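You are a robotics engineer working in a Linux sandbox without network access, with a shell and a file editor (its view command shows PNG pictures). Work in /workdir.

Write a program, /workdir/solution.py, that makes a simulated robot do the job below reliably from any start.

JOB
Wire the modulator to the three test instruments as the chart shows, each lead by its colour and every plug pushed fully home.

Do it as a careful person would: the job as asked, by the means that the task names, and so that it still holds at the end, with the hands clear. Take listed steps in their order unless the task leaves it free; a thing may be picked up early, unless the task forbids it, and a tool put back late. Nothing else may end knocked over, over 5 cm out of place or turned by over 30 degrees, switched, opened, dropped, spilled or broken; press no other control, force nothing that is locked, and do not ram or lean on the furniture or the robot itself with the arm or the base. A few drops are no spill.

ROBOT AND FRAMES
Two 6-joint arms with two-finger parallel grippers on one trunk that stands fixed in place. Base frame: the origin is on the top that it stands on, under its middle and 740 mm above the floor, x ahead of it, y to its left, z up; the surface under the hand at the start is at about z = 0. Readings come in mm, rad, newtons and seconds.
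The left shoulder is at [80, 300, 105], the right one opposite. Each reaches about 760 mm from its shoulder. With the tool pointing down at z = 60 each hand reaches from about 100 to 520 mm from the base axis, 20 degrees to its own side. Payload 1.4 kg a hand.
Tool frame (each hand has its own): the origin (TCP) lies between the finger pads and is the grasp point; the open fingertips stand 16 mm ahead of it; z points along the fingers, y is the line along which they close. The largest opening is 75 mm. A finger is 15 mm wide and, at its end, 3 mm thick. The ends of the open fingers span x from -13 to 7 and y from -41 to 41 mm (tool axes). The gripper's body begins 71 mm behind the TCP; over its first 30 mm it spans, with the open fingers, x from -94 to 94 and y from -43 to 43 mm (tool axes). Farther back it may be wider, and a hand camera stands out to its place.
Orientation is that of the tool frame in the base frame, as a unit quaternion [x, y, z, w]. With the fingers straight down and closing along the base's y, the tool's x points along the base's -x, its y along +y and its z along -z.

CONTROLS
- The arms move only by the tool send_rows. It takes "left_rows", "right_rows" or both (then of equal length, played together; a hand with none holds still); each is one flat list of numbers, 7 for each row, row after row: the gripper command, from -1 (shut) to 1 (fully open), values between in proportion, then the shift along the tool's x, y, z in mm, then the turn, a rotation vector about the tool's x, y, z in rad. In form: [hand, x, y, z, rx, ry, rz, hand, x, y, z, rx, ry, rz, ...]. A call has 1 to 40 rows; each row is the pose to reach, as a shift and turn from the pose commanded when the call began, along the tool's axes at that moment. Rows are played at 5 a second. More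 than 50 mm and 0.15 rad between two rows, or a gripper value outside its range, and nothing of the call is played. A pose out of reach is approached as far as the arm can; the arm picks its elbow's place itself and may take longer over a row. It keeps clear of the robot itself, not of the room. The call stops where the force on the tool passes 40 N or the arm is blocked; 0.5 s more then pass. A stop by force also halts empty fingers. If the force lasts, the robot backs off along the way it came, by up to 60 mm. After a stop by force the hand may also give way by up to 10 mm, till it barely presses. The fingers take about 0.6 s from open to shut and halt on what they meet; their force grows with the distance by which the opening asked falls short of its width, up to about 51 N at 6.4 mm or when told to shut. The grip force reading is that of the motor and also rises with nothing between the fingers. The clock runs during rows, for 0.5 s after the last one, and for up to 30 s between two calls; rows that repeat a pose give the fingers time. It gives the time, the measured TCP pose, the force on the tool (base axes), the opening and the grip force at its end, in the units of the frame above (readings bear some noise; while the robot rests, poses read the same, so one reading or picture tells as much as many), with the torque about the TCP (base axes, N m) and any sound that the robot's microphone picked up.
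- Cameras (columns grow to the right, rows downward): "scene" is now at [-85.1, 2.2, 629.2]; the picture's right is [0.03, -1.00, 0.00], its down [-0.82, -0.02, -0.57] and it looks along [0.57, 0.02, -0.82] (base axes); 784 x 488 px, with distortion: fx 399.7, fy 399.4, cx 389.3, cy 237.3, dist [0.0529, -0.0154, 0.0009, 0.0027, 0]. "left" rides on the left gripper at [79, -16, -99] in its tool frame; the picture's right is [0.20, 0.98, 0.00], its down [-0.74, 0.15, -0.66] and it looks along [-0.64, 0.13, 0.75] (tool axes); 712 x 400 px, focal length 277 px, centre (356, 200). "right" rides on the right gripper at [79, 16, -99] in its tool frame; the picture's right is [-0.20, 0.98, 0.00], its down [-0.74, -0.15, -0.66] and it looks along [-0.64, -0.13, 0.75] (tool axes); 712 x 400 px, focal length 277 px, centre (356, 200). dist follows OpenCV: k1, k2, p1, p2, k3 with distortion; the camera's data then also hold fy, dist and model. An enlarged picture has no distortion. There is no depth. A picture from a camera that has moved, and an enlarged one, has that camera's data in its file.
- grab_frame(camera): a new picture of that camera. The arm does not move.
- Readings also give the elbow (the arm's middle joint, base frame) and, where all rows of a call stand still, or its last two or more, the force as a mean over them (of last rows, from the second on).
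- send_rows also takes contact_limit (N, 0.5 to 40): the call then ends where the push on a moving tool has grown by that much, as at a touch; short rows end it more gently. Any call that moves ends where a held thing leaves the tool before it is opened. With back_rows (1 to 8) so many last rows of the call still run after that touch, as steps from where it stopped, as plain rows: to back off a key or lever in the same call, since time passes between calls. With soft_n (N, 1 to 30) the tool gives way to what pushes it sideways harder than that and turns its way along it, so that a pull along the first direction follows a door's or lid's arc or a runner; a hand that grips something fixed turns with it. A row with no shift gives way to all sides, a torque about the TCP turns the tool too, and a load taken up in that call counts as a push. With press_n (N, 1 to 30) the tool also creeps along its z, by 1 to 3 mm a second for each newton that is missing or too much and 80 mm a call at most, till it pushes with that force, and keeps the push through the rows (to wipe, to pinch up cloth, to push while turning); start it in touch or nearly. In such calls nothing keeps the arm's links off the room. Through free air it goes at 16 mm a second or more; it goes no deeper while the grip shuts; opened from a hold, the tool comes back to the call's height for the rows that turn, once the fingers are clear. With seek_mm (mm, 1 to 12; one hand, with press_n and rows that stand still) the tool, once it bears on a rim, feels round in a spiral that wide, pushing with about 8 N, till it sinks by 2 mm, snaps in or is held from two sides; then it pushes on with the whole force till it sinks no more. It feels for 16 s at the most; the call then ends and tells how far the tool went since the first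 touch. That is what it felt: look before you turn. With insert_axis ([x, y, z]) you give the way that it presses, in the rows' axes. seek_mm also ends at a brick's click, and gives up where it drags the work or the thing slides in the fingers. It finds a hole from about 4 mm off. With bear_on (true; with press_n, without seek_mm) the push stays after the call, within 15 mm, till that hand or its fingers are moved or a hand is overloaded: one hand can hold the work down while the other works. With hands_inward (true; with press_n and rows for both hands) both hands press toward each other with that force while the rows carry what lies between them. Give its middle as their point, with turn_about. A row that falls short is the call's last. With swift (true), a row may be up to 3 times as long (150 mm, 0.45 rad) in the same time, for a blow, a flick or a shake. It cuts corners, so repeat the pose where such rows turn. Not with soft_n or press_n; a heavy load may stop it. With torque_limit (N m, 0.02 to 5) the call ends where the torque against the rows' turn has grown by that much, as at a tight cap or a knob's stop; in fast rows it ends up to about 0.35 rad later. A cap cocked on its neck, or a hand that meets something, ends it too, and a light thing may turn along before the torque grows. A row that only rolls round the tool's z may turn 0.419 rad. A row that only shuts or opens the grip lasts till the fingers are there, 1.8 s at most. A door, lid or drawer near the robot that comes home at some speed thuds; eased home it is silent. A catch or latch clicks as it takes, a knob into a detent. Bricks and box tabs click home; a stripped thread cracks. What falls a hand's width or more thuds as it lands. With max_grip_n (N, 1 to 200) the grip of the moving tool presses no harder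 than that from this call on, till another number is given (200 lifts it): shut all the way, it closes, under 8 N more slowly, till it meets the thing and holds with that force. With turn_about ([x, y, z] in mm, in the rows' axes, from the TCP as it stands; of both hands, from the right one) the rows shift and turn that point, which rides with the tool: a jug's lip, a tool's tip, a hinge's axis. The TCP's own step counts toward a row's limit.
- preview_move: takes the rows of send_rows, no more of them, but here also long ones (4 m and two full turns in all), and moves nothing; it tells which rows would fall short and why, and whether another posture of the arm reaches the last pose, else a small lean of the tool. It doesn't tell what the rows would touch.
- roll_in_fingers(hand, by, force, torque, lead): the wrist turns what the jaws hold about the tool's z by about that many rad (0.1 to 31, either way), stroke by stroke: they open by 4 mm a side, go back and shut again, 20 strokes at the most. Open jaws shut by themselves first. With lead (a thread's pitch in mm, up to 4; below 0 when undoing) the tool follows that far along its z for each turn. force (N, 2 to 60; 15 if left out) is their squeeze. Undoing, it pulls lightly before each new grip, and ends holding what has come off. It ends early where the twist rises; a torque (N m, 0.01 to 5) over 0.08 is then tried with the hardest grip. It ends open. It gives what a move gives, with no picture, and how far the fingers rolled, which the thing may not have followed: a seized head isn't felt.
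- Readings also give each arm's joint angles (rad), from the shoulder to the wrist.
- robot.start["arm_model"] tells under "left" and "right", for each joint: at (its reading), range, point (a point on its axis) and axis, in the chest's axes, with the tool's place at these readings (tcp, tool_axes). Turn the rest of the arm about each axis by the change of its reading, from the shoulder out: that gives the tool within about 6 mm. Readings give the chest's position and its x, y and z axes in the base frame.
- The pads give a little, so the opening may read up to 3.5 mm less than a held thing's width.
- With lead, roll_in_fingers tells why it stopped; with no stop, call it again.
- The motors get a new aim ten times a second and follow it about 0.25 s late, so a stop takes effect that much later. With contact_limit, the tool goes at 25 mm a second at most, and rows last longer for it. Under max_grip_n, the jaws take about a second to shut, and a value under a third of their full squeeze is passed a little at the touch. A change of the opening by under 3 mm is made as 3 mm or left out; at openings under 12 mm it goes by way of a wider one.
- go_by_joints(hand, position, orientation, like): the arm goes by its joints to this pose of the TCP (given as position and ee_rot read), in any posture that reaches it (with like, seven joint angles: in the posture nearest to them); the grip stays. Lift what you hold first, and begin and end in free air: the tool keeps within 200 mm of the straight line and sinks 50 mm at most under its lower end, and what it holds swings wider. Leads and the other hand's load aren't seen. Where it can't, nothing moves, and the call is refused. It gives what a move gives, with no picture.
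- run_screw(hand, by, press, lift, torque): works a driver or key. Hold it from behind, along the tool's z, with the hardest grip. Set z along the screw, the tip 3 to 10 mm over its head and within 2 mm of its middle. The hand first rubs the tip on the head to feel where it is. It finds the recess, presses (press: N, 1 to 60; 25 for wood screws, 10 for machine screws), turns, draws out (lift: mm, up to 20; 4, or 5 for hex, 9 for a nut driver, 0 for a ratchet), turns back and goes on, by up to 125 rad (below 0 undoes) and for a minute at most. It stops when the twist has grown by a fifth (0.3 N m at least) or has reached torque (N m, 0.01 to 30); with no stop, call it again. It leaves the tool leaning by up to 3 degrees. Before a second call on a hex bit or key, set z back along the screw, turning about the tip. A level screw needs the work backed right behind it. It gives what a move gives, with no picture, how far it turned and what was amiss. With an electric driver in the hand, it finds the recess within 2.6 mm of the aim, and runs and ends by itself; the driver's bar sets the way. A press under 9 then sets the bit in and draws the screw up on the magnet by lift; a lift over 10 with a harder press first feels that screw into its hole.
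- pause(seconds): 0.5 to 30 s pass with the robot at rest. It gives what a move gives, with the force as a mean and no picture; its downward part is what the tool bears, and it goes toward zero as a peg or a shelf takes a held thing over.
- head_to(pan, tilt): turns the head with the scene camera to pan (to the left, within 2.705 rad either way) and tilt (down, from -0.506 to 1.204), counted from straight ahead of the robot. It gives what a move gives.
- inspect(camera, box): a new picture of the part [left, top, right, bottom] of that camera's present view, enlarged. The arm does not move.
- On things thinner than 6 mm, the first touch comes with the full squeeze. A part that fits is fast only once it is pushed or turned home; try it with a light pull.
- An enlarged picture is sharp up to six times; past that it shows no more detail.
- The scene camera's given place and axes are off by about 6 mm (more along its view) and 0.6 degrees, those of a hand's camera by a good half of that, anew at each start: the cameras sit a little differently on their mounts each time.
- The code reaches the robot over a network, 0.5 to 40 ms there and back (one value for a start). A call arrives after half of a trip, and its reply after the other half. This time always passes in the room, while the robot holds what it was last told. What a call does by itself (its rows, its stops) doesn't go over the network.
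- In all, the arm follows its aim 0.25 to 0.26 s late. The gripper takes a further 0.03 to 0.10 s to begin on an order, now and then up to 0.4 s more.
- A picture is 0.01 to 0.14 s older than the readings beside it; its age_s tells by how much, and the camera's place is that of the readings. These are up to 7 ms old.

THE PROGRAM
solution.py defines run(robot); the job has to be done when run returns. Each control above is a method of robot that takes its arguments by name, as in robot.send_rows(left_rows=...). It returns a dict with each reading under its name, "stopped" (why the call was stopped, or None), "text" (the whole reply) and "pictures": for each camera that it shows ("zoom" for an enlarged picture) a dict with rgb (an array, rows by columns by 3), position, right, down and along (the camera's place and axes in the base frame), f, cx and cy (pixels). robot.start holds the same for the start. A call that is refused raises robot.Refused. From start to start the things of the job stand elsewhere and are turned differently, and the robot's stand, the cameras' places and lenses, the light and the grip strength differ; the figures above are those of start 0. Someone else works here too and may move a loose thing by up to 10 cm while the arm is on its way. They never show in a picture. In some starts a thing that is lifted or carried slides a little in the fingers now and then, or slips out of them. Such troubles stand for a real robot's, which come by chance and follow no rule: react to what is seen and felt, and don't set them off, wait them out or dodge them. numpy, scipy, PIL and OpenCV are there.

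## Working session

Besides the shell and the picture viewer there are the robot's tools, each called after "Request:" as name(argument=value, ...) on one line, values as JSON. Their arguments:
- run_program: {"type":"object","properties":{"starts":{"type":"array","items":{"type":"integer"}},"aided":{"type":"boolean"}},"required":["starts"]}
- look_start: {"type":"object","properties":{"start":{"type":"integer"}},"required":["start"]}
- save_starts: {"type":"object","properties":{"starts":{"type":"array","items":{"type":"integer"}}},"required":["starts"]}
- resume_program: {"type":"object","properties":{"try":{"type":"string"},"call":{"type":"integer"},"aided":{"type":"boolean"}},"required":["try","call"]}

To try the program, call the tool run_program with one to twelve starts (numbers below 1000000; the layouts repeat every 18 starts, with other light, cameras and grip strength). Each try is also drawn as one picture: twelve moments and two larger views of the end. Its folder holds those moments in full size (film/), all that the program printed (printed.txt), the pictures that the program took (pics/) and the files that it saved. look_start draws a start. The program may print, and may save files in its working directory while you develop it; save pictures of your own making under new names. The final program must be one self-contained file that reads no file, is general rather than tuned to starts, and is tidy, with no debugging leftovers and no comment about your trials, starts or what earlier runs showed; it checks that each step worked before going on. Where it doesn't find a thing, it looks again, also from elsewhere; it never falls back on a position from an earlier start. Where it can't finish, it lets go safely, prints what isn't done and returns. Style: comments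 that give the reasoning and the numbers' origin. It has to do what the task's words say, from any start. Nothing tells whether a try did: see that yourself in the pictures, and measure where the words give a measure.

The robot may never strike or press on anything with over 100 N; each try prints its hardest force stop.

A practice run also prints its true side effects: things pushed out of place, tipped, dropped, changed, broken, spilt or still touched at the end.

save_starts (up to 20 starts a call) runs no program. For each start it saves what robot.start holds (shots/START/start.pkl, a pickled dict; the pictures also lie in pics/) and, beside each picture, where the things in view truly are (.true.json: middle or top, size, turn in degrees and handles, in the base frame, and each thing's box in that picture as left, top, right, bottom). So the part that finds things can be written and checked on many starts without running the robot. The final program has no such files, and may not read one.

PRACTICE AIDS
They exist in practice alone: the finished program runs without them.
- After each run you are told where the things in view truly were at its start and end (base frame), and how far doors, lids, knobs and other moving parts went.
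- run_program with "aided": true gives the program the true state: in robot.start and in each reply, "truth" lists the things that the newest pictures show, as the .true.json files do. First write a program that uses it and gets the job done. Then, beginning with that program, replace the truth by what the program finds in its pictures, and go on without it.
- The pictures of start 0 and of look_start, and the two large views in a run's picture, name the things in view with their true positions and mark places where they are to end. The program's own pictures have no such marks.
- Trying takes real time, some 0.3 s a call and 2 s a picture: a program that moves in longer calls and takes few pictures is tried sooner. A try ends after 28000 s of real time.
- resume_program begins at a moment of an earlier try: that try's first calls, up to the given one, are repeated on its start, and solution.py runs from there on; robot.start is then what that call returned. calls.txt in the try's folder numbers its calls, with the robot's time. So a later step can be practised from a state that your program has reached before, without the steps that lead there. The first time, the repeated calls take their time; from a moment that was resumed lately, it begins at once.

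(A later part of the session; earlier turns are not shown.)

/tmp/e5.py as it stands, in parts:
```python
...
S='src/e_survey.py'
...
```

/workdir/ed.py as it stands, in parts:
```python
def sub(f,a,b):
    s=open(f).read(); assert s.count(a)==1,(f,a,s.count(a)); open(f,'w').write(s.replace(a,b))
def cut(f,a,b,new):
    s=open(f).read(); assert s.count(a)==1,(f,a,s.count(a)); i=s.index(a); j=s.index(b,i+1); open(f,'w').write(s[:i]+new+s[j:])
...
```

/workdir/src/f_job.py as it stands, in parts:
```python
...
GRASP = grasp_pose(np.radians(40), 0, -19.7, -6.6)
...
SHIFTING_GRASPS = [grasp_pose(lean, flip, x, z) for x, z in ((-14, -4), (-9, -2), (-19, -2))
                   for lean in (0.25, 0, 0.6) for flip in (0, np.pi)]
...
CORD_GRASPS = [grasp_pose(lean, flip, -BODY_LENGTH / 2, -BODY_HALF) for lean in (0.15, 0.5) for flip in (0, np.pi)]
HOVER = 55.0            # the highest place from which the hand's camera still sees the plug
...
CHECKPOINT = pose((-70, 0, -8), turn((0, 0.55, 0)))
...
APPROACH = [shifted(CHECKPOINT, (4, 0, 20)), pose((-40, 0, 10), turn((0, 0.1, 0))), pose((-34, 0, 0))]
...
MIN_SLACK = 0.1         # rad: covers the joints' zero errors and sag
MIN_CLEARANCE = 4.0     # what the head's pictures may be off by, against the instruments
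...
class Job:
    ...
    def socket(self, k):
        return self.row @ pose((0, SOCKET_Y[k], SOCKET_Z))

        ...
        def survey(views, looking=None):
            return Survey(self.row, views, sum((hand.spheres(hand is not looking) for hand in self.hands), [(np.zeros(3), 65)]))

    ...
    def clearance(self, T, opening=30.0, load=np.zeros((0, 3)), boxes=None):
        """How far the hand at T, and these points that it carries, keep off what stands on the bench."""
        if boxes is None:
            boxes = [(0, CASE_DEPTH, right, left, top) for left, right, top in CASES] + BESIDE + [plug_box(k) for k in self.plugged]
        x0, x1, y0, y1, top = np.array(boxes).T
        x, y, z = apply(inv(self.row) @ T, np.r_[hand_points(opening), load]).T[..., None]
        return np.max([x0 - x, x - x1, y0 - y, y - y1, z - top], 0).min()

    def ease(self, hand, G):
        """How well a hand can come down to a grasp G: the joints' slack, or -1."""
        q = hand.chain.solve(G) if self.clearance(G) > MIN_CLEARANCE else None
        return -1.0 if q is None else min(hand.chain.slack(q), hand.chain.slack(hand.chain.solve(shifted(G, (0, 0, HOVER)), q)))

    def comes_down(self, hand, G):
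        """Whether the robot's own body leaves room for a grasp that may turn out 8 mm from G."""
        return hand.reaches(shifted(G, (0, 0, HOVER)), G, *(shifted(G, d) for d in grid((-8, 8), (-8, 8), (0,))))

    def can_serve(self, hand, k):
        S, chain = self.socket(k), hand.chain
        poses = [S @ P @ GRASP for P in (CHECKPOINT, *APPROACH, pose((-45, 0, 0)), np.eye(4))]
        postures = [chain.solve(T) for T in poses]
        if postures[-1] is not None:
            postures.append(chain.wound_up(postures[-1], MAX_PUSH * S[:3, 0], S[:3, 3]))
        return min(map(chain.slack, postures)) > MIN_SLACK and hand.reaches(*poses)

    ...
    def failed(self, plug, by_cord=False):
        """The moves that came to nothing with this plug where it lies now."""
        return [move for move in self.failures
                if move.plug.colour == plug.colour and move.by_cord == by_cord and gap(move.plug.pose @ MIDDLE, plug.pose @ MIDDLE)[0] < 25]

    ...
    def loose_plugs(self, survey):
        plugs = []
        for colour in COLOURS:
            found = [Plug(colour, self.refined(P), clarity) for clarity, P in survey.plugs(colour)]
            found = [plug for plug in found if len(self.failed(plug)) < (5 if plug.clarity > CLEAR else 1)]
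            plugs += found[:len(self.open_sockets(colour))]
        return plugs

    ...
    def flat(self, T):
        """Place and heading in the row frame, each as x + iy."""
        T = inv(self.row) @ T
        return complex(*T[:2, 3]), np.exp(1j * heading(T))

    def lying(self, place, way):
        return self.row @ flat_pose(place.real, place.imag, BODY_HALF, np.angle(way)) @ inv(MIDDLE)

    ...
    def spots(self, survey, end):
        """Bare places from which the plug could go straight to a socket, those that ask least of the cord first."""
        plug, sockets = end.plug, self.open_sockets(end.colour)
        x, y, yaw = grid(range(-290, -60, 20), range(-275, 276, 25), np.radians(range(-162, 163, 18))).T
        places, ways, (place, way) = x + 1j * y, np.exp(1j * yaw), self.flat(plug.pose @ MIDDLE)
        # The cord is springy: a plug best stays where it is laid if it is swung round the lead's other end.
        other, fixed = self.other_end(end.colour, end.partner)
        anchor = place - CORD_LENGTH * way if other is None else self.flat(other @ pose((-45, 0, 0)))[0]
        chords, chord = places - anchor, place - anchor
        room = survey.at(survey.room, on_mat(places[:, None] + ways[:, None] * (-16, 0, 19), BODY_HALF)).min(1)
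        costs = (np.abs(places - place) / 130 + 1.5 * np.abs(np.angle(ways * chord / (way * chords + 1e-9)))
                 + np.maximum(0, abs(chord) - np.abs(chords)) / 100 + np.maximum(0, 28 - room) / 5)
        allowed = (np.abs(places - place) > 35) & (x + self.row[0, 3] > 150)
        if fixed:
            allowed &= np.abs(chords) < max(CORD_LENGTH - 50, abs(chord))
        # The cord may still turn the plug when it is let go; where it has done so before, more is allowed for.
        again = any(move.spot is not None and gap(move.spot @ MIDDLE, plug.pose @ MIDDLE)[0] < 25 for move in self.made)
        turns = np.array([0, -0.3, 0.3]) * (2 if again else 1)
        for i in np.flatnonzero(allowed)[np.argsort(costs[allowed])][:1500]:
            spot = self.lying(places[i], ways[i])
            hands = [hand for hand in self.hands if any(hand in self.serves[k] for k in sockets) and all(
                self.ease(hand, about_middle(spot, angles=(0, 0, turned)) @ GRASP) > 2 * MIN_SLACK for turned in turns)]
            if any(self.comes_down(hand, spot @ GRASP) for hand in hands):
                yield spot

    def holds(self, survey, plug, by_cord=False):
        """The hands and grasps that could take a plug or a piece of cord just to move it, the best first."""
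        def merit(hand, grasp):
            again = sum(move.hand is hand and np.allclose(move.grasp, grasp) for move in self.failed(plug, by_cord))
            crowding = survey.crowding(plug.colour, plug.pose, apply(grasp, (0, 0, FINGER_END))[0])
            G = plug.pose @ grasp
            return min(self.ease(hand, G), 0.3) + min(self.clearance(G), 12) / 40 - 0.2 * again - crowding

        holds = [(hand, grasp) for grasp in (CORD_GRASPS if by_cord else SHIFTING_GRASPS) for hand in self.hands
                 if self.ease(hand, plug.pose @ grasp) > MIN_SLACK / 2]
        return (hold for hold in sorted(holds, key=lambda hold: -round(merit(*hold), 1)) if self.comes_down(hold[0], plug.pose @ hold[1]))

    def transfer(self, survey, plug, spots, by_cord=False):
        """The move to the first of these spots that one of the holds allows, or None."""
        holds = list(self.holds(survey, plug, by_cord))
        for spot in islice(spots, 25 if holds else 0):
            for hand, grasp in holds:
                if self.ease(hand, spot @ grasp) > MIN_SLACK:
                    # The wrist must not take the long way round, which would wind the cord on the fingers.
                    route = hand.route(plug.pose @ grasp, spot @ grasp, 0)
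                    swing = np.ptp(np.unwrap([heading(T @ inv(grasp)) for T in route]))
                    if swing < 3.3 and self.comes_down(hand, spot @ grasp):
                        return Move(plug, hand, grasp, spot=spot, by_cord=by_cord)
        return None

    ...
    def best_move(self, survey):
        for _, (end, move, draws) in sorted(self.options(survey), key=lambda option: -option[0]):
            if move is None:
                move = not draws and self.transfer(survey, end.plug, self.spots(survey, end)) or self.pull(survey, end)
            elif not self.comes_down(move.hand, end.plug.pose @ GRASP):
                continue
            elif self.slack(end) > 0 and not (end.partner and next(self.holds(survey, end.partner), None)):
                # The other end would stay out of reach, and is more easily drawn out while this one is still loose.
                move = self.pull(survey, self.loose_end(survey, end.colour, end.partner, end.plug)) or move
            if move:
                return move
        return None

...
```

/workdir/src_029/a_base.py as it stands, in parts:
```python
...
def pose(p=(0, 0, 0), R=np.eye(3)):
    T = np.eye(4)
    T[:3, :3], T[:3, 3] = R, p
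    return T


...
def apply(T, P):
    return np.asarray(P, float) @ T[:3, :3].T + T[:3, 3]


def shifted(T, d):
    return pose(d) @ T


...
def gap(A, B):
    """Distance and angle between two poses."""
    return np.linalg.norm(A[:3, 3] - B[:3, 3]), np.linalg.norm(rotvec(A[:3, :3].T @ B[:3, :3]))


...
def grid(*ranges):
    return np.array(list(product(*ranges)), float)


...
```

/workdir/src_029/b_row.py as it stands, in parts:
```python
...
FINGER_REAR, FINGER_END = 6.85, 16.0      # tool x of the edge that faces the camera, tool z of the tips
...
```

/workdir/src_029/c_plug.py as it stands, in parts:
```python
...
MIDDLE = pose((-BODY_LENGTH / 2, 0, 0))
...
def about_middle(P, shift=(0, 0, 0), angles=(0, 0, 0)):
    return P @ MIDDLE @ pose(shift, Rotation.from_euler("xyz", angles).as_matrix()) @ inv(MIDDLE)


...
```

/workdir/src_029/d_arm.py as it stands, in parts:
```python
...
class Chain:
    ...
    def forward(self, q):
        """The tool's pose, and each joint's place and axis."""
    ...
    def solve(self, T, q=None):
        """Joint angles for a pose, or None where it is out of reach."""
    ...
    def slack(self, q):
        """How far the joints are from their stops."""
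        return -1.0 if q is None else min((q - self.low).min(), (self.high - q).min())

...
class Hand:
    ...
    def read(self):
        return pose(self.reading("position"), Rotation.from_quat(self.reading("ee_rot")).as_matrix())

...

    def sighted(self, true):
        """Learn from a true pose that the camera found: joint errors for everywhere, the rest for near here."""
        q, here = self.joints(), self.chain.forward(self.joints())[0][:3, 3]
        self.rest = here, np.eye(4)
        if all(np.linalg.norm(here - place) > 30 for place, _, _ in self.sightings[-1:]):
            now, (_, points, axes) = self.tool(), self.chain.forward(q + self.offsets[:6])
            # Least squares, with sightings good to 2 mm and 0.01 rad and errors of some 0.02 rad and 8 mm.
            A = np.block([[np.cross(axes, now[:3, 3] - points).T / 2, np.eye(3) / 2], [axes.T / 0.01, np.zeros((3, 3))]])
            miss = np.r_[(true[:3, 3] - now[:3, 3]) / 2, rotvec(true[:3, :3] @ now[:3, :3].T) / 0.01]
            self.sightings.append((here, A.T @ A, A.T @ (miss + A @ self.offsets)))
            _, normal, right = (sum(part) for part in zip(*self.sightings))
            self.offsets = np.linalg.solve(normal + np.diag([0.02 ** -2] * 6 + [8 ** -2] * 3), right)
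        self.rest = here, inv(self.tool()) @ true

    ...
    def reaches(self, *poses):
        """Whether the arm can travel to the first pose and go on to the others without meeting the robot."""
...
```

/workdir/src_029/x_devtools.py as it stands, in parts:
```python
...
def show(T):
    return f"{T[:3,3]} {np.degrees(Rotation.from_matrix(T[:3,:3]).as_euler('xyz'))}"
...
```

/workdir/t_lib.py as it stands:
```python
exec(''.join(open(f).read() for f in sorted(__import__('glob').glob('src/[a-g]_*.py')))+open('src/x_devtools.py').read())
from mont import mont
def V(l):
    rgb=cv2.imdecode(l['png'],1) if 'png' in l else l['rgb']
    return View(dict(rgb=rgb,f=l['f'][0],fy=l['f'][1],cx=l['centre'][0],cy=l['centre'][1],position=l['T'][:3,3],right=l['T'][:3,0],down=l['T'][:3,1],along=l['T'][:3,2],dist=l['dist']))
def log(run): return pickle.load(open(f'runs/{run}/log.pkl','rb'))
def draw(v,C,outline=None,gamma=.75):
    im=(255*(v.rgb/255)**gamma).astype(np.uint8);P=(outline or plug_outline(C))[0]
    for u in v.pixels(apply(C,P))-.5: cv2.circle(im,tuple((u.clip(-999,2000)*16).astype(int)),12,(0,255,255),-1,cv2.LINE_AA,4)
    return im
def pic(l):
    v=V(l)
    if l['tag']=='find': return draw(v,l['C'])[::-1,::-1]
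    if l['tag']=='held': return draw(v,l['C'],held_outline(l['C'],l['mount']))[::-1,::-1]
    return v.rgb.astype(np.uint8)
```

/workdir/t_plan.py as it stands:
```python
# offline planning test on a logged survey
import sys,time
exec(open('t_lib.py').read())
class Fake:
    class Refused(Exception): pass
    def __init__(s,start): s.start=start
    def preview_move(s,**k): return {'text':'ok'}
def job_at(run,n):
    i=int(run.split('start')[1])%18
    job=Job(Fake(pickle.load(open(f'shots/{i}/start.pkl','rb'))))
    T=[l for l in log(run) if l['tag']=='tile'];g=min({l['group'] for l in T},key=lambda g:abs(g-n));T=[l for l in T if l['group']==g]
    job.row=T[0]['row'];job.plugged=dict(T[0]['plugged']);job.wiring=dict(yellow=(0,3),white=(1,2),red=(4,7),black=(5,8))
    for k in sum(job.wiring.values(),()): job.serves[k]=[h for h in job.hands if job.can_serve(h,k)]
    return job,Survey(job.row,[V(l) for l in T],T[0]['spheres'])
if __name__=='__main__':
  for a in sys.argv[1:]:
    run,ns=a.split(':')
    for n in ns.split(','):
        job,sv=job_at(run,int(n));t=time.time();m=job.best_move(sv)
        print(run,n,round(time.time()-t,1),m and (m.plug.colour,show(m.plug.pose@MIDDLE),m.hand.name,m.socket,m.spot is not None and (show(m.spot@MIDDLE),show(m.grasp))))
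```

View /workdir/pics/m.png

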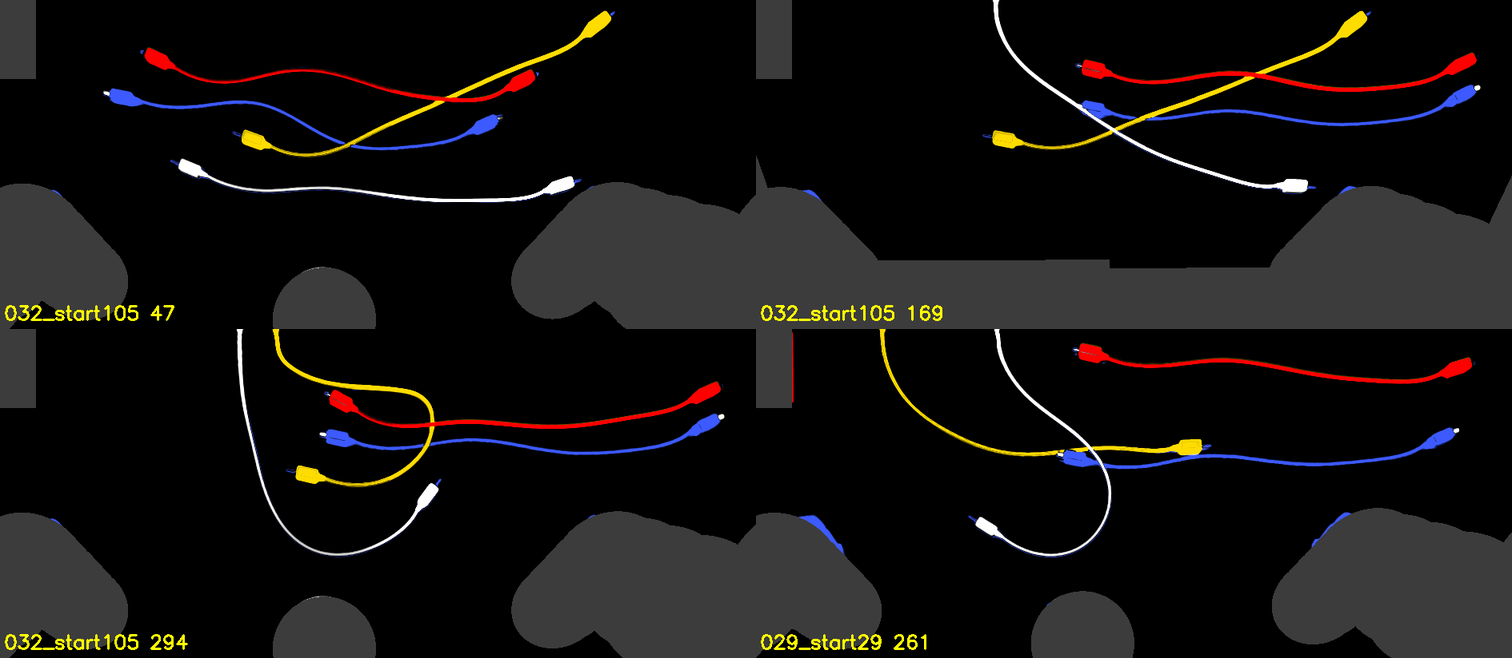

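```bash
cd /workdir && cat > t_ap.py <<'EOF'
import sys
sys.argv=sys.argv[:1]
exec(open('t_plan.py').read())
np.set_printoptions(precision=2)
job,sv=job_at('032_start100',109);h=job.hands[0];S=job.socket(0);print(S[:3,3])
for name,P in [('cp',CHECKPOINT),('cp-12',pose((-12,12,0))@CHECKPOINT),('old',pose((-44,0,0))),('bad',pose((-69,0,15)))]+[('new',P) for P in APPROACH]:
    q=h.chain.solve(S@P@GRASP);print(name,q,h.chain.forward(q)[1][4])
for q in ([0.091, -0.518, 2.482, 0.745, 1.587, 0.084],[0.049, -0.487, 2.443, 0.819, 1.559, 0.044],[0.126, -0.567, 2.491, 0.738, 1.646, 0.105]): print('stopped',h.chain.forward(np.array(q))[1][4])
print(h.chain.low,h.chain.high)
job,sv=job_at('032_start137',83)
for p in job.loose_plugs(sv):
    if p.colour=='black' and p.pose[1,3]<0:
        for hand,g in job.holds(sv,p): print(hand.name,show(g),round(job.ease(hand,p.pose@g),2),round(job.clearance(p.pose@g)),hand.chain.solve(p.pose@g))
EOF
python3 t_ap.py; grep "^serves\|== moveTOW black" runs/032_start137/out.txt | cut -c1-330
```

```text
[351.85 280.6   40.  ]
cp [ 0.09 -0.2   2.27  0.93  1.59  0.1 ] [319.45 276.62 233.02]
cp-12 [ 0.04 -0.26  2.31  0.94  1.58  0.04] [307.49 290.56 233.04]
old [ 0.14 -0.7   2.69  0.46  1.66  0.11] [234.69 275.5  230.95]
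bad [ 0.17 -0.85  2.67  0.63  1.68  0.14] [209.71 274.34 245.89]
new [ 0.09 -0.21  2.19  1.01  1.58  0.09] [323.46 276.71 253.02]
new [ 0.12 -0.57  2.54  0.58  1.64  0.11] [258.24 275.82 247.33]
new [ 0.13 -0.64  2.67  0.42  1.66  0.11] [244.76 275.8  230.98]
stopped [264.63 281.41 245.14]
stopped [269.22 289.82 246.78]
stopped [256.48 275.19 251.66]
[-2.58 -1.54  0.03 -1.54  0.03 -2.06] [3.02 2.06 3.05 1.54 3.11 2.06]
right [-17.96   0.    13.2 ] [180.    14.32 180.  ] 0.33 115 [ 0.43 -0.28  2.47  0.96  1.82  1.6 ]
right [-10.04  -0.    13.2 ] [180.    14.32  -0.  ] 0.34 96 [ 0.4  -0.28  2.47  0.95  1.32 -1.57]
right [-14.   0.  12.] [180.   0. 180.] 0.37 101 [ 0.17 -0.25  2.47  0.92  1.57  1.35]
right [-14.   0.  12.] [180.   0.  -0.] 0.37 106 [ 0.65 -0.24  2.47  0.91  1.57 -1.32]
left [-23.03   0.    13.07] [180.    34.38 180.  ] 0.83 131 [1.28 0.74 1.29 0.51 1.63 0.08]
right [-12.96   0.    15.2 ] [180.    14.32 180.  ] 0.33 113 [ 0.4  -0.28  2.46  0.97  1.82  1.58]
right [-5.04 -0.   15.2 ] [180.    14.32  -0.  ] 0.32 94 [ 0.37 -0.28  2.46  0.97  1.32 -1.59]
right [-9.  0. 14.] [180.   0. 180.] 0.36 99 [ 0.15 -0.25  2.46  0.92  1.57  1.32]
right [-9.  0. 14.] [180.   0.  -0.] 0.36 104 [ 0.62 -0.25  2.47  0.93  1.57 -1.34]
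left [-18.03   0.    15.07] [180.    34.38 180.  ] 0.8 129 [1.28 0.76 1.25 0.53 1.63 0.08]
right [-22.96   0.    15.2 ] [180.    14.32 180.  ] 0.31 117 [ 0.45 -0.28  2.46  0.98  1.82  1.63]
right [-15.04  -0.    15.2 ] [180.    14.32  -0.  ] 0.33 98 [ 0.43 -0.29  2.46  0.96  1.32 -1.54]
right [-19.   0.  14.] [180.   0. 180.] 0.36 103 [ 0.2  -0.26  2.47  0.93  1.57  1.38]
right [-19.   0.  14.] [180.   0.  -0.] 0.37 108 [ 0.67 -0.24  2.46  0.92  1.57 -1.29]
left [-28.03   0.    15.07] [180.    34.38 180.  ] 0.84 133 [1.28 0.72 1.32 0.5  1.63 0.08]
right [-23.03   0.    13.07] [180.    34.38 180.  ] 0.05 131 [ 0.76 -0.13  2.4   1.11  2.13  2.01]
right [-4.97 -0.   13.07] [180.    34.38  -0.  ] 0.09 87 [ 0.06 -0.14  2.41  1.09  1.01 -1.97]
right [-18.03   0.    15.07] [180.    34.38 180.  ] 0.08 129 [ 0.74 -0.14  2.41  1.11  2.13  1.98]
right [ 0.03 -0.   15.07] [180.    34.38  -0.  ] 0.06 86 [ 0.03 -0.14  2.4   1.11  1.01 -2.  ]
right [-9.97 -0.   15.07] [180.    34.38  -0.  ] 0.12 89 [ 0.08 -0.16  2.42  1.09  1.   -1.94]
serves {0: 'l', 3: 'lr', 1: 'l', 2: 'lr', 4: 'lr', 7: 'r', 5: 'lr', 8: 'r'} [array([  0.6,   0.2,  -0.9,  -2.2,   0.7,  -1.2,  -9.7, -10. ,  -3.1]), array([  0. ,  -0.4,  -0.3,  -1. ,   0.7,  -0.5,  -1.5, -12.6,  -4.5])] t 39.1
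== moveTOW black 0.92 right [ 226.6 -227.4    7. ] [  0.    0.  -67.4] -> [ 259.8 -501.6    7. ] [  0.    0.  -66.6] grasp [-23.    0.   13.1] [180.   34.4 180. ] # 84 t 72.3
== moveTOW black 0.92 right [ 226.6 -227.3    7. ] [  0.    0.  -67.3] -> [ 259.8 -501.6    7. ] [  0.    0.  -66.6] grasp [-23.    0.   13.1] [180.   34.4 180. ] # 119 t 86.4
```

```bash
cd /workdir && python3 - <<'EOF'
exec(open('ed.py').read())
A='src/d_arm.py'
sub(A,'''    def sighted(self, true):''','''    def slack(self, *poses):
        """How far the joints keep from their stops at these poses; -1 if one is out of reach."""
        q, least = None, np.inf
        for T in poses:
            q = self.chain.solve(shifted(T, -self.offsets[6:]), q)
            if q is None:
                return -1.0
            least = min(least, self.chain.slack(q - self.offsets[:6]))
        return least

    def sighted(self, true):''')
cut(J,'''        q = hand.chain.solve(G) if self.clearance(G)''','''
    def comes_down(''','''        return hand.slack(G, shifted(G, (0, 0, HOVER))) if self.clearance(G) > MIN_CLEARANCE else -1.0
''')
cut(J,'''        # The cord may still turn the plug when it is let go''','''    def transfer(''','''        # The cord may still turn the plug when it is let go; where it has done so before, more is allowed for.
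        used = np.array([self.flat(move.spot @ MIDDLE)[0] for move in self.made if move.spot is not None and move.plug.colour == plug.colour])
        turns = np.array([0, -0.3, 0.3]) * (2 if any(np.abs(used - place) < 25) else 1)
        costs += 0.5 * (np.abs(places[:, None] - used) < 30).sum(1)
        for i in np.flatnonzero(allowed)[np.argsort(costs[allowed])][:1500]:
            spot = self.lying(places[i], ways[i])
            grasps = [about_middle(spot, angles=(0, 0, turned)) @ GRASP for turned in turns]
            if any(all(self.ease(hand, G) > 2 * MIN_SLACK for G in grasps) and self.comes_down(hand, *grasps)
                   for hand in self.hands if any(hand in self.serves[k] for k in sockets)):
                yield spot

    def holds(self, survey, plug, by_cord=False):
        """The hands and grasps that could take a plug or a piece of cord just to move it, the best first."""
        sure, doubtful = [], []
        for grasp, hand in product(CORD_GRASPS if by_cord else SHIFTING_GRASPS, self.hands):
            G = plug.pose @ grasp
            ease = self.ease(hand, G)
            if ease > MIN_SLACK / 2 and self.comes_down(hand, G):
                again = sum(move.hand is hand and gap(move.grasp, grasp)[1] < 0.1 for move in self.failed(plug, by_cord))
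                crowding = survey.crowding(plug.colour, plug.pose, apply(grasp, (0, 0, FINGER_END))[0])
                merit = min(ease, 0.3) + min(self.clearance(G), 12) / 40 - 0.2 * again - crowding
                (doubtful if again or ease < MIN_SLACK else sure).append((round(merit, 1), hand, grasp))
        return [hold[1:] for hold in sorted(sure or doubtful, key=lambda hold: -hold[0])]

''')
sub(J,"holds = list(self.holds(survey, plug, by_cord))","holds = self.holds(survey, plug, by_cord)")
sub(J,"next(self.holds(survey, end.partner), None)","self.holds(survey, end.partner)")
cut(J,'''    def comes_down(self, hand, G):''','''    def can_serve(''','''    def comes_down(self, hand, *grasps):
        """Whether the robot's own body leaves room for these grasps, which may turn out 8 mm off."""
        shifts = grid((-8, 8), (-8, 8), (0,))
        return hand.reaches(shifted(grasps[0], (0, 0, HOVER)), *(shifted(G, d) for G in grasps for d in shifts))

''')
EOF
grep -n "import" src/a_base.py; python3 t_plan.py 032_start111:107 032_start137:83 032_start30:815,843 032_start105:47; ./build.sh x_dev
```

```text
1:from collections import namedtuple
2:from itertools import islice, product
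4:import cv2
5:import numpy as np
6:from scipy.ndimage import gaussian_filter1d, map_coordinates, median_filter
7:from scipy.spatial.transform import Rotation
032_start111 107 2.3 ('yellow', '[420.4 105.9   7. ] [ 0.   0.  72.3]', 'right', 3, False)
032_start137 83 1.9 ('black', '[ 226.3 -227.4    7. ] [  0.    0.  -67.5]', 'right', None, ('[ 239.8 -501.7    7. ] [  0.   0. -70.]', '[-23.    0.   15.2] [180.   14.3 180. ]'))
032_start30 815 1.6 ('black', '[ 272.1 -305.9    7. ] [ 0.  0. -3.]', 'right', 8, False)
032_start30 843 1.0 ('black', '[ 278.2 -356.1    7. ] [ 0.   0.  -1.4]', 'right', 8, False)
032_start105 47 1.9 ('red', '[ 298.2 -249.5    7. ] [  0.    0.  -64.4]', 'right', None, ('[ 316.5 -485.7    7. ] [  0.    0.  -68.4]', '[-23.    0.   13.1] [180.   34.4 180. ]'))
```

Request:
run_program(starts=[100,135,30,111,105,137,117,120,124,110,121,112])

```text
start 100: the program ran to its end; ended at 563 s after 591 calls; force stops 0; side effects: none; picture: runs/033_start100/film.png
truly, at the start (base frame, mm): yellow lead middle [213.0, 94.0, 3.0]; yellow plug middle [269.0, 322.0, 7.0], turned -29.0 degrees; yellow plug middle [194.0, -140.0, 7.0], turned -169.0 degrees; white lead middle [118.0, 14.0, 3.0]; white plug middle [132.0, 249.0, 7.0], turned -19.0 degrees; white plug middle [142.0, -219.0, 7.0], turned -159.0 degrees; red lead middle [230.0, -46.0, 3.0]; red plug middle [257.0, 186.0, 7.0], turned -22.0 degrees; red plug middle [239.0, -278.0, 7.0], turned -162.0 degrees; black lead middle [166.0, 9.0, 3.0]; black plug middle [176.0, 241.0, 7.0], turned -18.0 degrees; black plug middle [193.0, -222.0, 7.0], turned -158.0 degrees; reject tray middle [295.0, 465.0, 14.0], turned -90.0 degrees; wiring chart middle [558.0, 39.0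, 133.0], turned -90.0 degrees; new capacitor middle [180.0, 500.0, 29.0], turned -90.0 degrees; capacitor holder middle [180.0, 500.0, 6.0], turned -90.0 degrees
truly, at the end (base frame, mm): yellow lead middle [218.0, 184.0, 18.0]; yellow plug middle [338.0, 282.0, 40.0], turned -90.0 degrees; yellow plug middle [338.0, 103.0, 40.0], turned -90.0 degrees; white lead middle [213.0, 189.0, 20.0]; white plug middle [338.0, 226.0, 40.0], turned -90.0 degrees; white plug middle [338.0, 145.0, 40.0], turned -90.0 degrees; red lead middle [217.0, -22.0, 19.0]; red plug middle [336.0, 61.0, 40.0], turned -90.0 degrees; red plug middle [336.0, -103.0, 40.0], turned -90.0 degrees; black lead middle [220.0, -86.0, 18.0]; black plug middle [336.0, 19.0, 40.0], turned -90.0 degrees; black plug middle [335.0, -184.0, 40.0], turned -90.0 degrees; red thumb nut middle [228.0, 592.0, 110.0], turned -90.0 degrees; spacer sleeve middle [228.0, 592.0, 85.0], turned -90.0 degrees; reject tray middle [295.0, 465.0, 14.0], turned -90.0 degrees; new capacitor middle [180.0, 500.0, 29.0], turned -90.0 degrees
8 1

start 135: the program ran to its end; ended at 835 s after 880 calls; force stops 0; side effects: none; picture: runs/033_start135/film.png
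truly, at the start (base frame, mm): yellow lead middle [261.0, -61.0, 3.0]; yellow plug middle [304.0, 167.0, 7.0], turned -32.0 degrees; yellow plug middle [281.0, -295.0, 7.0], turned -160.0 degrees; white lead middle [99.0, 85.0, 4.0]; white plug middle [154.0, 313.0, 7.0], turned -26.0 degrees; white plug middle [95.0, -146.0, 7.0], turned -158.0 degrees; red lead middle [254.0, 65.0, 4.0]; red plug middle [294.0, 293.0, 7.0], turned -22.0 degrees; red plug middle [242.0, -162.0, 7.0], turned -159.0 degrees; black lead middle [117.0, -3.0, 3.0]; black plug middle [-19.0, 138.0, 10.0], turned -77.0 degrees; black plug middle [174.0, -225.0, 8.0], turned -72.0 degrees; reject tray middle [295.0, 465.0, 14.0], turned -90.0 degrees; wiring chart middle [550.0, -52.0, 133.0], turned -89.0 degrees; new capacitor middle [180.0, 500.0, 29.0], turned -90.0 degrees; capacitor holder middle [180.0, 500.0, 6.0], turned -90.0 degrees
truly, at the end (base frame, mm): yellow lead middle [264.0, 138.0, 27.0]; yellow plug middle [338.0, 103.0, 40.0], turned -90.0 degrees; yellow plug middle [338.0, 282.0, 40.0], turned -89.0 degrees; white lead middle [214.0, 191.0, 17.0]; white plug middle [338.0, 226.0, 40.0], turned -90.0 degrees; white plug middle [338.0, 145.0, 40.0], turned -90.0 degrees; red lead middle [218.0, -31.0, 18.0]; red plug middle [336.0, 61.0, 40.0], turned -90.0 degrees; red plug middle [336.0, -103.0, 40.0], turned -90.0 degrees; black lead middle [221.0, -81.0, 23.0]; black plug middle [336.0, 19.0, 40.0], turned 90.0 degrees; black plug middle [336.0, -184.0, 40.0], turned 90.0 degrees; red thumb nut middle [228.0, 592.0, 110.0], turned -90.0 degrees; spacer sleeve middle [228.0, 592.0, 85.0], turned -90.0 degrees; reject tray middle [295.0, 465.0, 14.0], turned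 -90.0 degrees; new capacitor middle [180.0, 500.0, 29.0], turned -90.0 degrees
8 2

start 30: the program ran to its end; ended at 758 s after 767 calls; force stops 0; side effects: none; picture: runs/033_start30/film.png
truly, at the start (base frame, mm): yellow lead middle [263.0, -165.0, 3.0]; yellow plug middle [301.0, 67.0, 7.0], turned -25.0 degrees; yellow plug middle [262.0, -400.0, 7.0], turned -165.0 degrees; white lead middle [142.0, -189.0, 3.0]; white plug middle [112.0, 44.0, 7.0], turned -8.0 degrees; red lead middle [208.0, -2.0, 3.0]; red plug middle [178.0, 229.0, 7.0], turned -7.0 degrees; red plug middle [285.0, -221.0, 7.0], turned -142.0 degrees; black lead middle [133.0, -36.0, 3.0]; black plug middle [126.0, 196.0, 7.0], turned -14.0 degrees; black plug middle [177.0, -264.0, 7.0], turned -154.0 degrees; reject tray middle [295.0, 365.0, 14.0], turned -90.0 degrees; wiring chart middle [545.0, -94.0, 133.0], turned -90.0 degrees; red thumb nut middle [228.0, 492.0, 110.0], turned -90.0 degrees; spacer sleeve middle [228.0, 492.0, 85.0], turned -90.0 degrees; charger leaflet middle [534.0, 550.0, 133.0], turned -90.0 degrees
truly, at the end (base frame, mm): yellow lead middle [226.0, 116.0, 27.0]; yellow plug middle [338.0, 3.0, 40.0], turned -90.0 degrees; yellow plug middle [338.0, 182.0, 40.0], turned -90.0 degrees; white lead middle [228.0, 108.0, 16.0]; white plug middle [338.0, 45.0, 40.0], turned -90.0 degrees; white plug middle [338.0, 126.0, 40.0], turned -90.0 degrees; red lead middle [216.0, -122.0, 19.0]; red plug middle [336.0, -39.0, 40.0], turned -90.0 degrees; red plug middle [336.0, -203.0, 40.0], turned -91.0 degrees; black lead middle [220.0, -185.0, 19.0]; black plug middle [336.0, -81.0, 40.0], turned -90.0 degrees; black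 plug middle [335.0, -284.0, 40.0], turned -90.0 degrees; red thumb nut middle [228.0, 492.0, 110.0], turned -90.0 degrees; spacer sleeve middle [228.0, 492.0, 85.0], turned -90.0 degrees; slotted guard middle [228.0, 550.0, 95.0], turned -90.0 degrees; regulator board middle [228.0, 550.0, 79.0], turned -90.0 degrees
8 0

start 111: the program ran to its end; ended at 635 s after 638 calls; force stops 0; side effects: none; picture: runs/033_start111/film.png
truly, at the start (base frame, mm): yellow lead middle [386.0, -128.0, 3.0]; yellow plug middle [406.0, 106.0, 7.0], turned -20.0 degrees; yellow plug middle [404.0, -363.0, 7.0], turned -160.0 degrees; white lead middle [348.0, 10.0, 4.0]; white plug middle [325.0, 244.0, 7.0], turned -6.0 degrees; white plug middle [405.0, -219.0, 7.0], turned -152.0 degrees; red lead middle [364.0, -53.0, 4.0]; red plug middle [372.0, 178.0, 7.0], turned -11.0 degrees; red plug middle [394.0, -271.0, 9.0], turned -138.0 degrees; black lead middle [234.0, -63.0, 3.0]; black plug middle [244.0, 169.0, 7.0], turned -18.0 degrees; black plug middle [261.0, -294.0, 7.0], turned -158.0 degrees; reject tray middle [395.0, 365.0, 14.0], turned -90.0 degrees; new capacitor middle [280.0, 400.0, 29.0], turned -90.0 degrees; capacitor holder middle [280.0, 400.0, 6.0], turned -90.0 degrees; spacer sleeve middle [328.0, 492.0, 85.0], turned -90.0 degrees
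truly, at the end (base frame, mm): yellow lead middle [323.0, 85.0, 22.0]; yellow plug middle [438.0, 3.0, 40.0], turned -90.0 degrees; yellow plug middle [438.0, 182.0, 40.0], turned -90.0 degrees; white lead middle [317.0, 85.0, 23.0]; white plug middle [438.0, 126.0, 40.0], turned -91.0 degrees; white plug middle [438.0, 45.0, 40.0], turned -90.0 degrees; red lead middle [319.0, -136.0, 16.0]; red plug middle [436.0, -39.0, 40.0], turned -90.0 degrees; red plug middle [436.0, -203.0, 40.0], turned -90.0 degrees; black lead middle [369.0, -149.0, 20.0]; black plug middle [436.0, -81.0, 40.0], turned -90.0 degrees; black plug middle [436.0, -284.0, 40.0], turned 68.0 degrees; red thumb nut middle [328.0, 492.0, 110.0], turned -90.0 degrees; spacer sleeve middle [328.0, 492.0, 85.0], turned -90.0 degrees; slotted guard middle [328.0, 550.0, 95.0], turned -90.0 degrees; new capacitor middle [280.0, 400.0, 29.0], turned -90.0 degrees
8 0

start 105: the program ran to its end; ended at 645 s after 706 calls; force stops 0; side effects: none; picture: runs/033_start105/film.png
truly, at the start (base frame, mm): yellow lead middle [262.0, -135.0, 4.0]; yellow plug middle [218.0, 87.0, 7.0], turned -20.0 degrees; yellow plug middle [362.0, -349.0, 7.0], turned -144.0 degrees; white lead middle [152.0, -68.0, 3.0]; white plug middle [182.0, 165.0, 7.0], turned -23.0 degrees; white plug middle [159.0, -303.0, 7.0], turned -163.0 degrees; red lead middle [289.0, -24.0, 4.0]; red plug middle [318.0, 203.0, 7.0], turned -24.0 degrees; red plug middle [290.0, -252.0, 7.0], turned -155.0 degrees; black lead middle [238.0, 19.0, 3.0]; black plug middle [271.0, 247.0, 7.0], turned -11.0 degrees; black plug middle [236.0, -206.0, 7.0], turned -157.0 degrees; reject tray middle [345.0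, 415.0, 14.0], turned -90.0 degrees; red thumb nut middle [278.0, 542.0, 110.0], turned -90.0 degrees; spacer sleeve middle [278.0, 542.0, 85.0], turned -90.0 degrees; wiring chart middle [602.0, -47.0, 133.0], turned -90.0 degrees
truly, at the end (base frame, mm): yellow lead middle [309.0, 96.0, 31.0]; yellow plug middle [388.0, 53.0, 40.0], turned -90.0 degrees; yellow plug middle [388.0, 231.0, 40.0], turned -88.0 degrees; white lead middle [265.0, 138.0, 16.0]; white plug middle [388.0, 176.0, 40.0], turned -90.0 degrees; white plug middle [388.0, 95.0, 40.0], turned -90.0 degrees; red lead middle [267.0, -75.0, 19.0]; red plug middle [386.0, 11.0, 40.0], turned -90.0 degrees; red plug middle [386.0, -153.0, 40.0], turned -90.0 degrees; black lead middle [271.0, -136.0, 18.0]; black plug middle [386.0, -31.0, 40.0], turned -90.0 degrees; black plug middle [386.0, -234.0, 40.0], turned -90.0 degrees; red thumb nut middle [278.0, 542.0, 110.0], turned -90.0 degrees; spacer sleeve middle [278.0, 542.0, 85.0], turned -90.0 degrees; new capacitor middle [230.0, 450.0, 29.0], turned -90.0 degrees; slotted guard middle [278.0, 600.0, 95.0], turned -90.0 degrees
8 0

start 137: the program ran to its end; ended at 686 s after 672 calls; force stops 0; side effects: none; picture: runs/033_start137/film.png
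truly, at the start (base frame, mm): yellow lead middle [275.0, 87.0, 3.0]; yellow plug middle [346.0, 311.0, 7.0], turned -33.0 degrees; yellow plug middle [241.0, -146.0, 7.0], turned -173.0 degrees; white lead middle [136.0, 30.0, 3.0]; white plug middle [137.0, 265.0, 7.0], turned -15.0 degrees; white plug middle [174.0, -202.0, 7.0], turned -156.0 degrees; red lead middle [347.0, -79.0, 3.0]; red plug middle [366.0, 153.0, 7.0], turned -20.0 degrees; red plug middle [364.0, -311.0, 7.0], turned -160.0 degrees; black lead middle [205.0, 18.0, 3.0]; black plug middle [225.0, 250.0, 7.0], turned -20.0 degrees; black plug middle [222.0, -214.0, 7.0], turned -161.0 degrees; reject tray middle [345.0, 415.0, 14.0], turned -90.0 degrees; red thumb nut middle [278.0, 542.0, 110.0], turned -90.0 degrees; spacer sleeve middle [278.0, 542.0, 85.0], turned -90.0 degrees; slotted guard middle [278.0, 600.0, 95.0], turned -90.0 degrees
truly, at the end (base frame, mm): yellow lead middle [274.0, 123.0, 15.0]; yellow plug middle [388.0, 232.0, 40.0], turned -90.0 degrees; yellow plug middle [388.0, 53.0, 40.0], turned -90.0 degrees; white lead middle [269.0, 145.0, 20.0]; white plug middle [388.0, 95.0, 40.0], turned -90.0 degrees; white plug middle [388.0, 176.0, 40.0], turned -90.0 degrees; red lead middle [269.0, -84.0, 16.0]; red plug middle [386.0, 11.0, 40.0], turned -90.0 degrees; red plug middle [386.0, -153.0, 39.0], turned -90.0 degrees; black lead middle [295.0, -153.0, 24.0]; black plug middle [386.0, -31.0, 40.0], turned -89.0 degrees; black plug middle [385.0, -234.0, 40.0], turned 142.0 degrees; red thumb nut middle [278.0, 542.0, 110.0], turned -90.0 degrees; spacer sleeve middle [278.0, 542.0, 85.0], turned -90.0 degrees; new capacitor middle [230.0, 450.0, 29.0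], turned -90.0 degrees; slotted guard middle [278.0, 600.0, 95.0], turned -90.0 degrees
8 0

start 117: the program ran to its end; ended at 652 s after 700 calls; force stops 0; side effects: none; picture: runs/033_start117/film.png
truly, at the start (base frame, mm): yellow lead middle [261.0, -61.0, 3.0]; yellow plug middle [304.0, 167.0, 7.0], turned -32.0 degrees; yellow plug middle [281.0, -295.0, 7.0], turned -160.0 degrees; white lead middle [99.0, 85.0, 4.0]; white plug middle [154.0, 313.0, 7.0], turned -26.0 degrees; white plug middle [95.0, -146.0, 7.0], turned -158.0 degrees; red lead middle [254.0, 65.0, 4.0]; red plug middle [294.0, 293.0, 7.0], turned -22.0 degrees; red plug middle [242.0, -162.0, 7.0], turned -159.0 degrees; black lead middle [117.0, -3.0, 3.0]; black plug middle [-19.0, 138.0, 10.0], turned -77.0 degrees; black plug middle [174.0, -225.0, 8.0], turned -72.0 degrees; reject tray middle [295.0, 465.0, 14.0], turned -90.0 degrees; wiring chart middle [550.0, -52.0, 133.0], turned -89.0 degrees; new capacitor middle [180.0, 500.0, 29.0], turned -90.0 degrees; capacitor holder middle [180.0, 500.0, 6.0], turned -90.0 degrees
truly, at the end (base frame, mm): yellow lead middle [226.0, 167.0, 16.0]; yellow plug middle [338.0, 282.0, 40.0], turned -90.0 degrees; yellow plug middle [338.0, 103.0, 40.0], turned -90.0 degrees; white lead middle [235.0, 144.0, 20.0]; white plug middle [338.0, 226.0, 40.0], turned 90.0 degrees; white plug middle [338.0, 145.0, 40.0], turned 90.0 degrees; red lead middle [220.0, -7.0, 16.0]; red plug middle [336.0, 61.0, 40.0], turned -90.0 degrees; red plug middle [336.0, -103.0, 40.0], turned -91.0 degrees; black lead middle [274.0, -48.0, 21.0]; black plug middle [336.0, 19.0, 40.0], turned 90.0 degrees; black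 plug middle [335.0, -184.0, 40.0], turned 90.0 degrees; red thumb nut middle [228.0, 592.0, 110.0], turned -90.0 degrees; spacer sleeve middle [228.0, 592.0, 85.0], turned -90.0 degrees; reject tray middle [295.0, 465.0, 14.0], turned -90.0 degrees; new capacitor middle [180.0, 500.0, 29.0], turned -90.0 degrees
8 0

start 120: the program ran to its end; ended at 29 s after 20 calls; force stops 0; side effects: none; picture: runs/033_start120/film.png
truly, at the start (base frame, mm): yellow lead middle [263.0, -165.0, 3.0]; yellow plug middle [301.0, 67.0, 7.0], turned -25.0 degrees; yellow plug middle [262.0, -400.0, 7.0], turned -165.0 degrees; white lead middle [142.0, -189.0, 3.0]; white plug middle [112.0, 44.0, 7.0], turned -8.0 degrees; red lead middle [208.0, -2.0, 3.0]; red plug middle [178.0, 229.0, 7.0], turned -7.0 degrees; red plug middle [285.0, -221.0, 7.0], turned -142.0 degrees; black lead middle [133.0, -36.0, 3.0]; black plug middle [126.0, 196.0, 7.0], turned -14.0 degrees; black plug middle [177.0, -264.0, 7.0], turned -154.0 degrees; reject tray middle [295.0, 365.0, 14.0], turned -90.0 degrees; wiring chart middle [545.0, -94.0, 133.0], turned -90.0 degrees; red thumb nut middle [228.0, 492.0, 110.0], turned -90.0 degrees; spacer sleeve middle [228.0, 492.0, 85.0], turned -90.0 degrees; charger leaflet middle [534.0, 550.0, 133.0], turned -90.0 degrees
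truly, at the end (base frame, mm): yellow lead middle [263.0, -165.0, 3.0]; yellow plug middle [301.0, 67.0, 7.0], turned -25.0 degrees; yellow plug middle [262.0, -400.0, 7.0], turned -165.0 degrees; white lead middle [142.0, -189.0, 3.0]; white plug middle [112.0, 44.0, 7.0], turned -8.0 degrees; white plug middle [210.0, -414.0, 7.0], turned -148.0 degrees; red lead middle [208.0, -2.0, 3.0]; red plug middle [178.0, 229.0, 7.0], turned -7.0 degrees; red plug middle [285.0, -221.0, 7.0], turned -142.0 degrees; black lead middle [133.0, -36.0, 3.0]; black plug middle [126.0, 196.0, 7.0], turned -14.0 degrees; black plug middle [177.0, -264.0, 7.0], turned -154.0 degrees; red thumb nut middle [228.0, 492.0, 110.0], turned -90.0 degrees; spacer sleeve middle [228.0, 492.0, 85.0], turned -90.0 degrees; slotted guard middle [228.0, 550.0, 95.0], turned -90.0 degrees; regulator board middle [228.0, 550.0, 79.0], turned -90.0 degrees
0 0

start 124: the program ran to its end; ended at 549 s after 538 calls; force stops 0; side effects: none; picture: runs/033_start124/film.png
truly, at the start (base frame, mm): yellow lead middle [271.0, 6.0, 4.0]; yellow plug middle [238.0, 236.0, 8.0], turned -100.0 degrees; yellow plug middle [265.0, -220.0, 8.0], turned -111.0 degrees; white lead middle [235.0, 1.0, 4.0]; white plug middle [310.0, 223.0, 7.0], turned -32.0 degrees; white plug middle [189.0, -229.0, 7.0], turned -176.0 degrees; red lead middle [330.0, -138.0, 3.0]; red plug middle [388.0, 87.0, 7.0], turned -30.0 degrees; red plug middle [308.0, -370.0, 7.0], turned -171.0 degrees; black lead middle [236.0, -77.0, 3.0]; black plug middle [249.0, 145.0, 7.0], turned -35.0 degrees; black plug middle [261.0, -306.0, 7.0], turned -159.0 degrees; reject tray middle [395.0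, 365.0, 14.0], turned -90.0 degrees; new capacitor middle [280.0, 400.0, 29.0], turned -90.0 degrees; capacitor holder middle [280.0, 400.0, 6.0], turned -90.0 degrees; spacer sleeve middle [328.0, 492.0, 85.0], turned -90.0 degrees
truly, at the end (base frame, mm): yellow lead middle [329.0, 64.0, 18.0]; yellow plug middle [438.0, 182.0, 40.0], turned -90.0 degrees; yellow plug middle [438.0, 3.0, 40.0], turned 27.0 degrees; white lead middle [389.0, 46.0, 28.0]; white plug middle [438.0, 126.0, 40.0], turned -90.0 degrees; white plug middle [438.0, 45.0, 40.0], turned -90.0 degrees; red lead middle [317.0, -127.0, 18.0]; red plug middle [436.0, -39.0, 40.0], turned -90.0 degrees; red plug middle [436.0, -203.0, 40.0], turned -90.0 degrees; black lead middle [320.0, -183.0, 20.0]; black plug middle [436.0, -81.0, 40.0], turned -90.0 degrees; black plug middle [435.0, -284.0, 40.0], turned -90.0 degrees; red thumb nut middle [328.0, 492.0, 110.0], turned -90.0 degrees; spacer sleeve middle [328.0, 492.0, 85.0], turned -90.0 degrees; slotted guard middle [328.0, 550.0, 95.0], turned -90.0 degrees; new capacitor middle [280.0, 400.0, 29.0], turned -90.0 degrees
8 0

start 110: the program ran to its end; ended at 636 s after 621 calls; force stops 1, the hardest at 40 N; side effects: none; picture: runs/033_start110/film.png
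truly, at the start (base frame, mm): yellow lead middle [255.0, -18.0, 4.0]; yellow plug middle [275.0, 216.0, 7.0], turned -17.0 degrees; yellow plug middle [276.0, -251.0, 7.0], turned -160.0 degrees; white lead middle [141.0, -33.0, 3.0]; white plug middle [173.0, 200.0, 7.0], turned -23.0 degrees; white plug middle [148.0, -268.0, 7.0], turned -163.0 degrees; red lead middle [309.0, -96.0, 3.0]; red plug middle [305.0, 137.0, 7.0], turned -14.0 degrees; red plug middle [350.0, -325.0, 7.0], turned -155.0 degrees; black lead middle [253.0, 13.0, 3.0]; black plug middle [220.0, 239.0, 7.0], turned -15.0 degrees; black plug middle [334.0, -206.0, 7.0], turned -148.0 degrees; reject tray middle [345.0, 415.0, 14.0], turned -90.0 degrees; charger middle [310.0, 600.0, 56.0], turned -90.0 degrees; regulator board middle [278.0, 600.0, 79.0], turned -90.0 degrees; wiring chart middle [606.0, -22.0, 133.0], turned -89.0 degrees
truly, at the end (base frame, mm): yellow lead middle [268.0, 136.0, 22.0]; yellow plug middle [388.0, 53.0, 40.0], turned -90.0 degrees; yellow plug middle [388.0, 232.0, 40.0], turned -90.0 degrees; white lead middle [264.0, 141.0, 18.0]; white plug middle [388.0, 176.0, 40.0], turned -90.0 degrees; white plug middle [388.0, 95.0, 40.0], turned -90.0 degrees; red lead middle [266.0, -71.0, 19.0]; red plug middle [386.0, 11.0, 40.0], turned -90.0 degrees; red plug middle [386.0, -153.0, 40.0], turned -90.0 degrees; black lead middle [270.0, -134.0, 19.0]; black plug middle [386.0, -31.0, 40.0], turned -90.0 degrees; black plug middle [385.0, -234.0, 40.0], turned -90.0 degrees; red thumb nut middle [278.0, 542.0, 110.0], turned -90.0 degrees; spacer sleeve middle [278.0, 542.0, 85.0], turned -90.0 degrees; new capacitor middle [230.0, 450.0, 29.0],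 turned -90.0 degrees; slotted guard middle [278.0, 600.0, 95.0], turned -90.0 degrees
8 0

start 121: the program ran to its end; ended at 543 s after 526 calls; force stops 0; side effects: none; picture: runs/033_start121/film.png
truly, at the start (base frame, mm): yellow lead middle [364.0, 96.0, 3.0]; yellow plug middle [363.0, 331.0, 7.0], turned -15.0 degrees; yellow plug middle [403.0, -136.0, 7.0], turned -155.0 degrees; white lead middle [198.0, 28.0, 3.0]; white plug middle [223.0, 262.0, 7.0], turned -21.0 degrees; white plug middle [211.0, -207.0, 7.0], turned -162.0 degrees; red lead middle [338.0, 21.0, 3.0]; red plug middle [362.0, 252.0, 7.0], turned -22.0 degrees; red plug middle [351.0, -212.0, 7.0], turned -162.0 degrees; black lead middle [247.0, 124.0, 3.0]; black plug middle [278.0, 355.0, 7.0], turned -23.0 degrees; black plug middle [252.0, -108.0, 7.0], turned -163.0 degrees; reject tray middle [395.0, 465.0, 14.0], turned -90.0 degrees; new capacitor middle [280.0, 500.0, 29.0], turned -90.0 degrees; capacitor holder middle [280.0, 500.0, 6.0], turned -90.0 degrees; red thumb nut middle [328.0, 592.0, 110.0], turned -90.0 degrees
truly, at the end (base frame, mm): yellow lead middle [357.0, 148.0, 16.0]; yellow plug middle [438.0, 282.0, 40.0], turned -90.0 degrees; yellow plug middle [438.0, 103.0, 40.0], turned -90.0 degrees; white lead middle [313.0, 190.0, 19.0]; white plug middle [437.0, 226.0, 40.0], turned -90.0 degrees; white plug middle [438.0, 145.0, 40.0], turned -90.0 degrees; red lead middle [318.0, -10.0, 24.0]; red plug middle [436.0, -103.0, 40.0], turned -90.0 degrees; red plug middle [436.0, 61.0, 40.0], turned -91.0 degrees; black lead middle [329.0, -103.0, 20.0]; black plug middle [436.0, 19.0, 40.0], turned -90.0 degrees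; black plug middle [436.0, -184.0, 40.0], turned -90.0 degrees; red thumb nut middle [328.0, 592.0, 110.0], turned -90.0 degrees; new capacitor middle [280.0, 500.0, 29.0], turned -90.0 degrees; spacer sleeve middle [328.0, 592.0, 85.0], turned -90.0 degrees; reject tray middle [395.0, 465.0, 14.0], turned -90.0 degrees
8 0

start 112: the program ran to its end; ended at 544 s after 561 calls; force stops 0; side effects: none; picture: runs/033_start112/film.png
truly, at the start (base frame, mm): yellow lead middle [341.0, 17.0, 3.0]; yellow plug middle [362.0, 251.0, 7.0], turned -21.0 degrees; yellow plug middle [355.0, -217.0, 7.0], turned -161.0 degrees; white lead middle [131.0, 73.0, 3.0]; white plug middle [182.0, 303.0, 7.0], turned -28.0 degrees; white plug middle [118.0, -161.0, 7.0], turned -168.0 degrees; red lead middle [336.0, -119.0, 5.0]; red plug middle [383.0, 109.0, 8.0], turned -107.0 degrees; red plug middle [346.0, -351.0, 7.0], turned -127.0 degrees; black lead middle [238.0, 11.0, 3.0]; black plug middle [286.0, 238.0, 7.0], turned -27.0 degrees; black plug middle [225.0, -222.0, 7.0], turned -168.0 degrees; reject tray middle [345.0, 415.0, 14.0], turned -90.0 degrees; red thumb nut middle [278.0, 542.0, 110.0], turned -90.0 degrees; spacer sleeve middle [278.0, 542.0, 85.0], turned -90.0 degrees; slotted guard middle [278.0, 600.0, 95.0], turned -90.0 degrees
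truly, at the end (base frame, mm): yellow lead middle [297.0, 99.0, 18.0]; yellow plug middle [388.0, 232.0, 40.0], turned -90.0 degrees; yellow plug middle [388.0, 53.0, 40.0], turned -90.0 degrees; white lead middle [268.0, 132.0, 21.0]; white plug middle [388.0, 95.0, 40.0], turned -90.0 degrees; white plug middle [388.0, 176.0, 40.0], turned -90.0 degrees; red lead middle [271.0, -84.0, 16.0]; red plug middle [386.0, 11.0, 40.0], turned -38.0 degrees; red plug middle [386.0, -153.0, 40.0], turned -76.0 degrees; black lead middle [270.0, -134.0, 20.0]; black plug middle [386.0, -31.0, 40.0], turned -90.0 degrees; black plug middle [386.0, -234.0, 40.0], turned -90.0 degrees; red thumb nut middle [278.0, 542.0, 110.0], turned -90.0 degrees; spacer sleeve middle [278.0, 542.0, 85.0], turned -90.0 degrees; new capacitor middle [230.0, 450.0, 29.0], turned -90.0 degrees; slotted guard middle [278.0, 600.0, 95.0], turned -90.0 degrees
8 0
```

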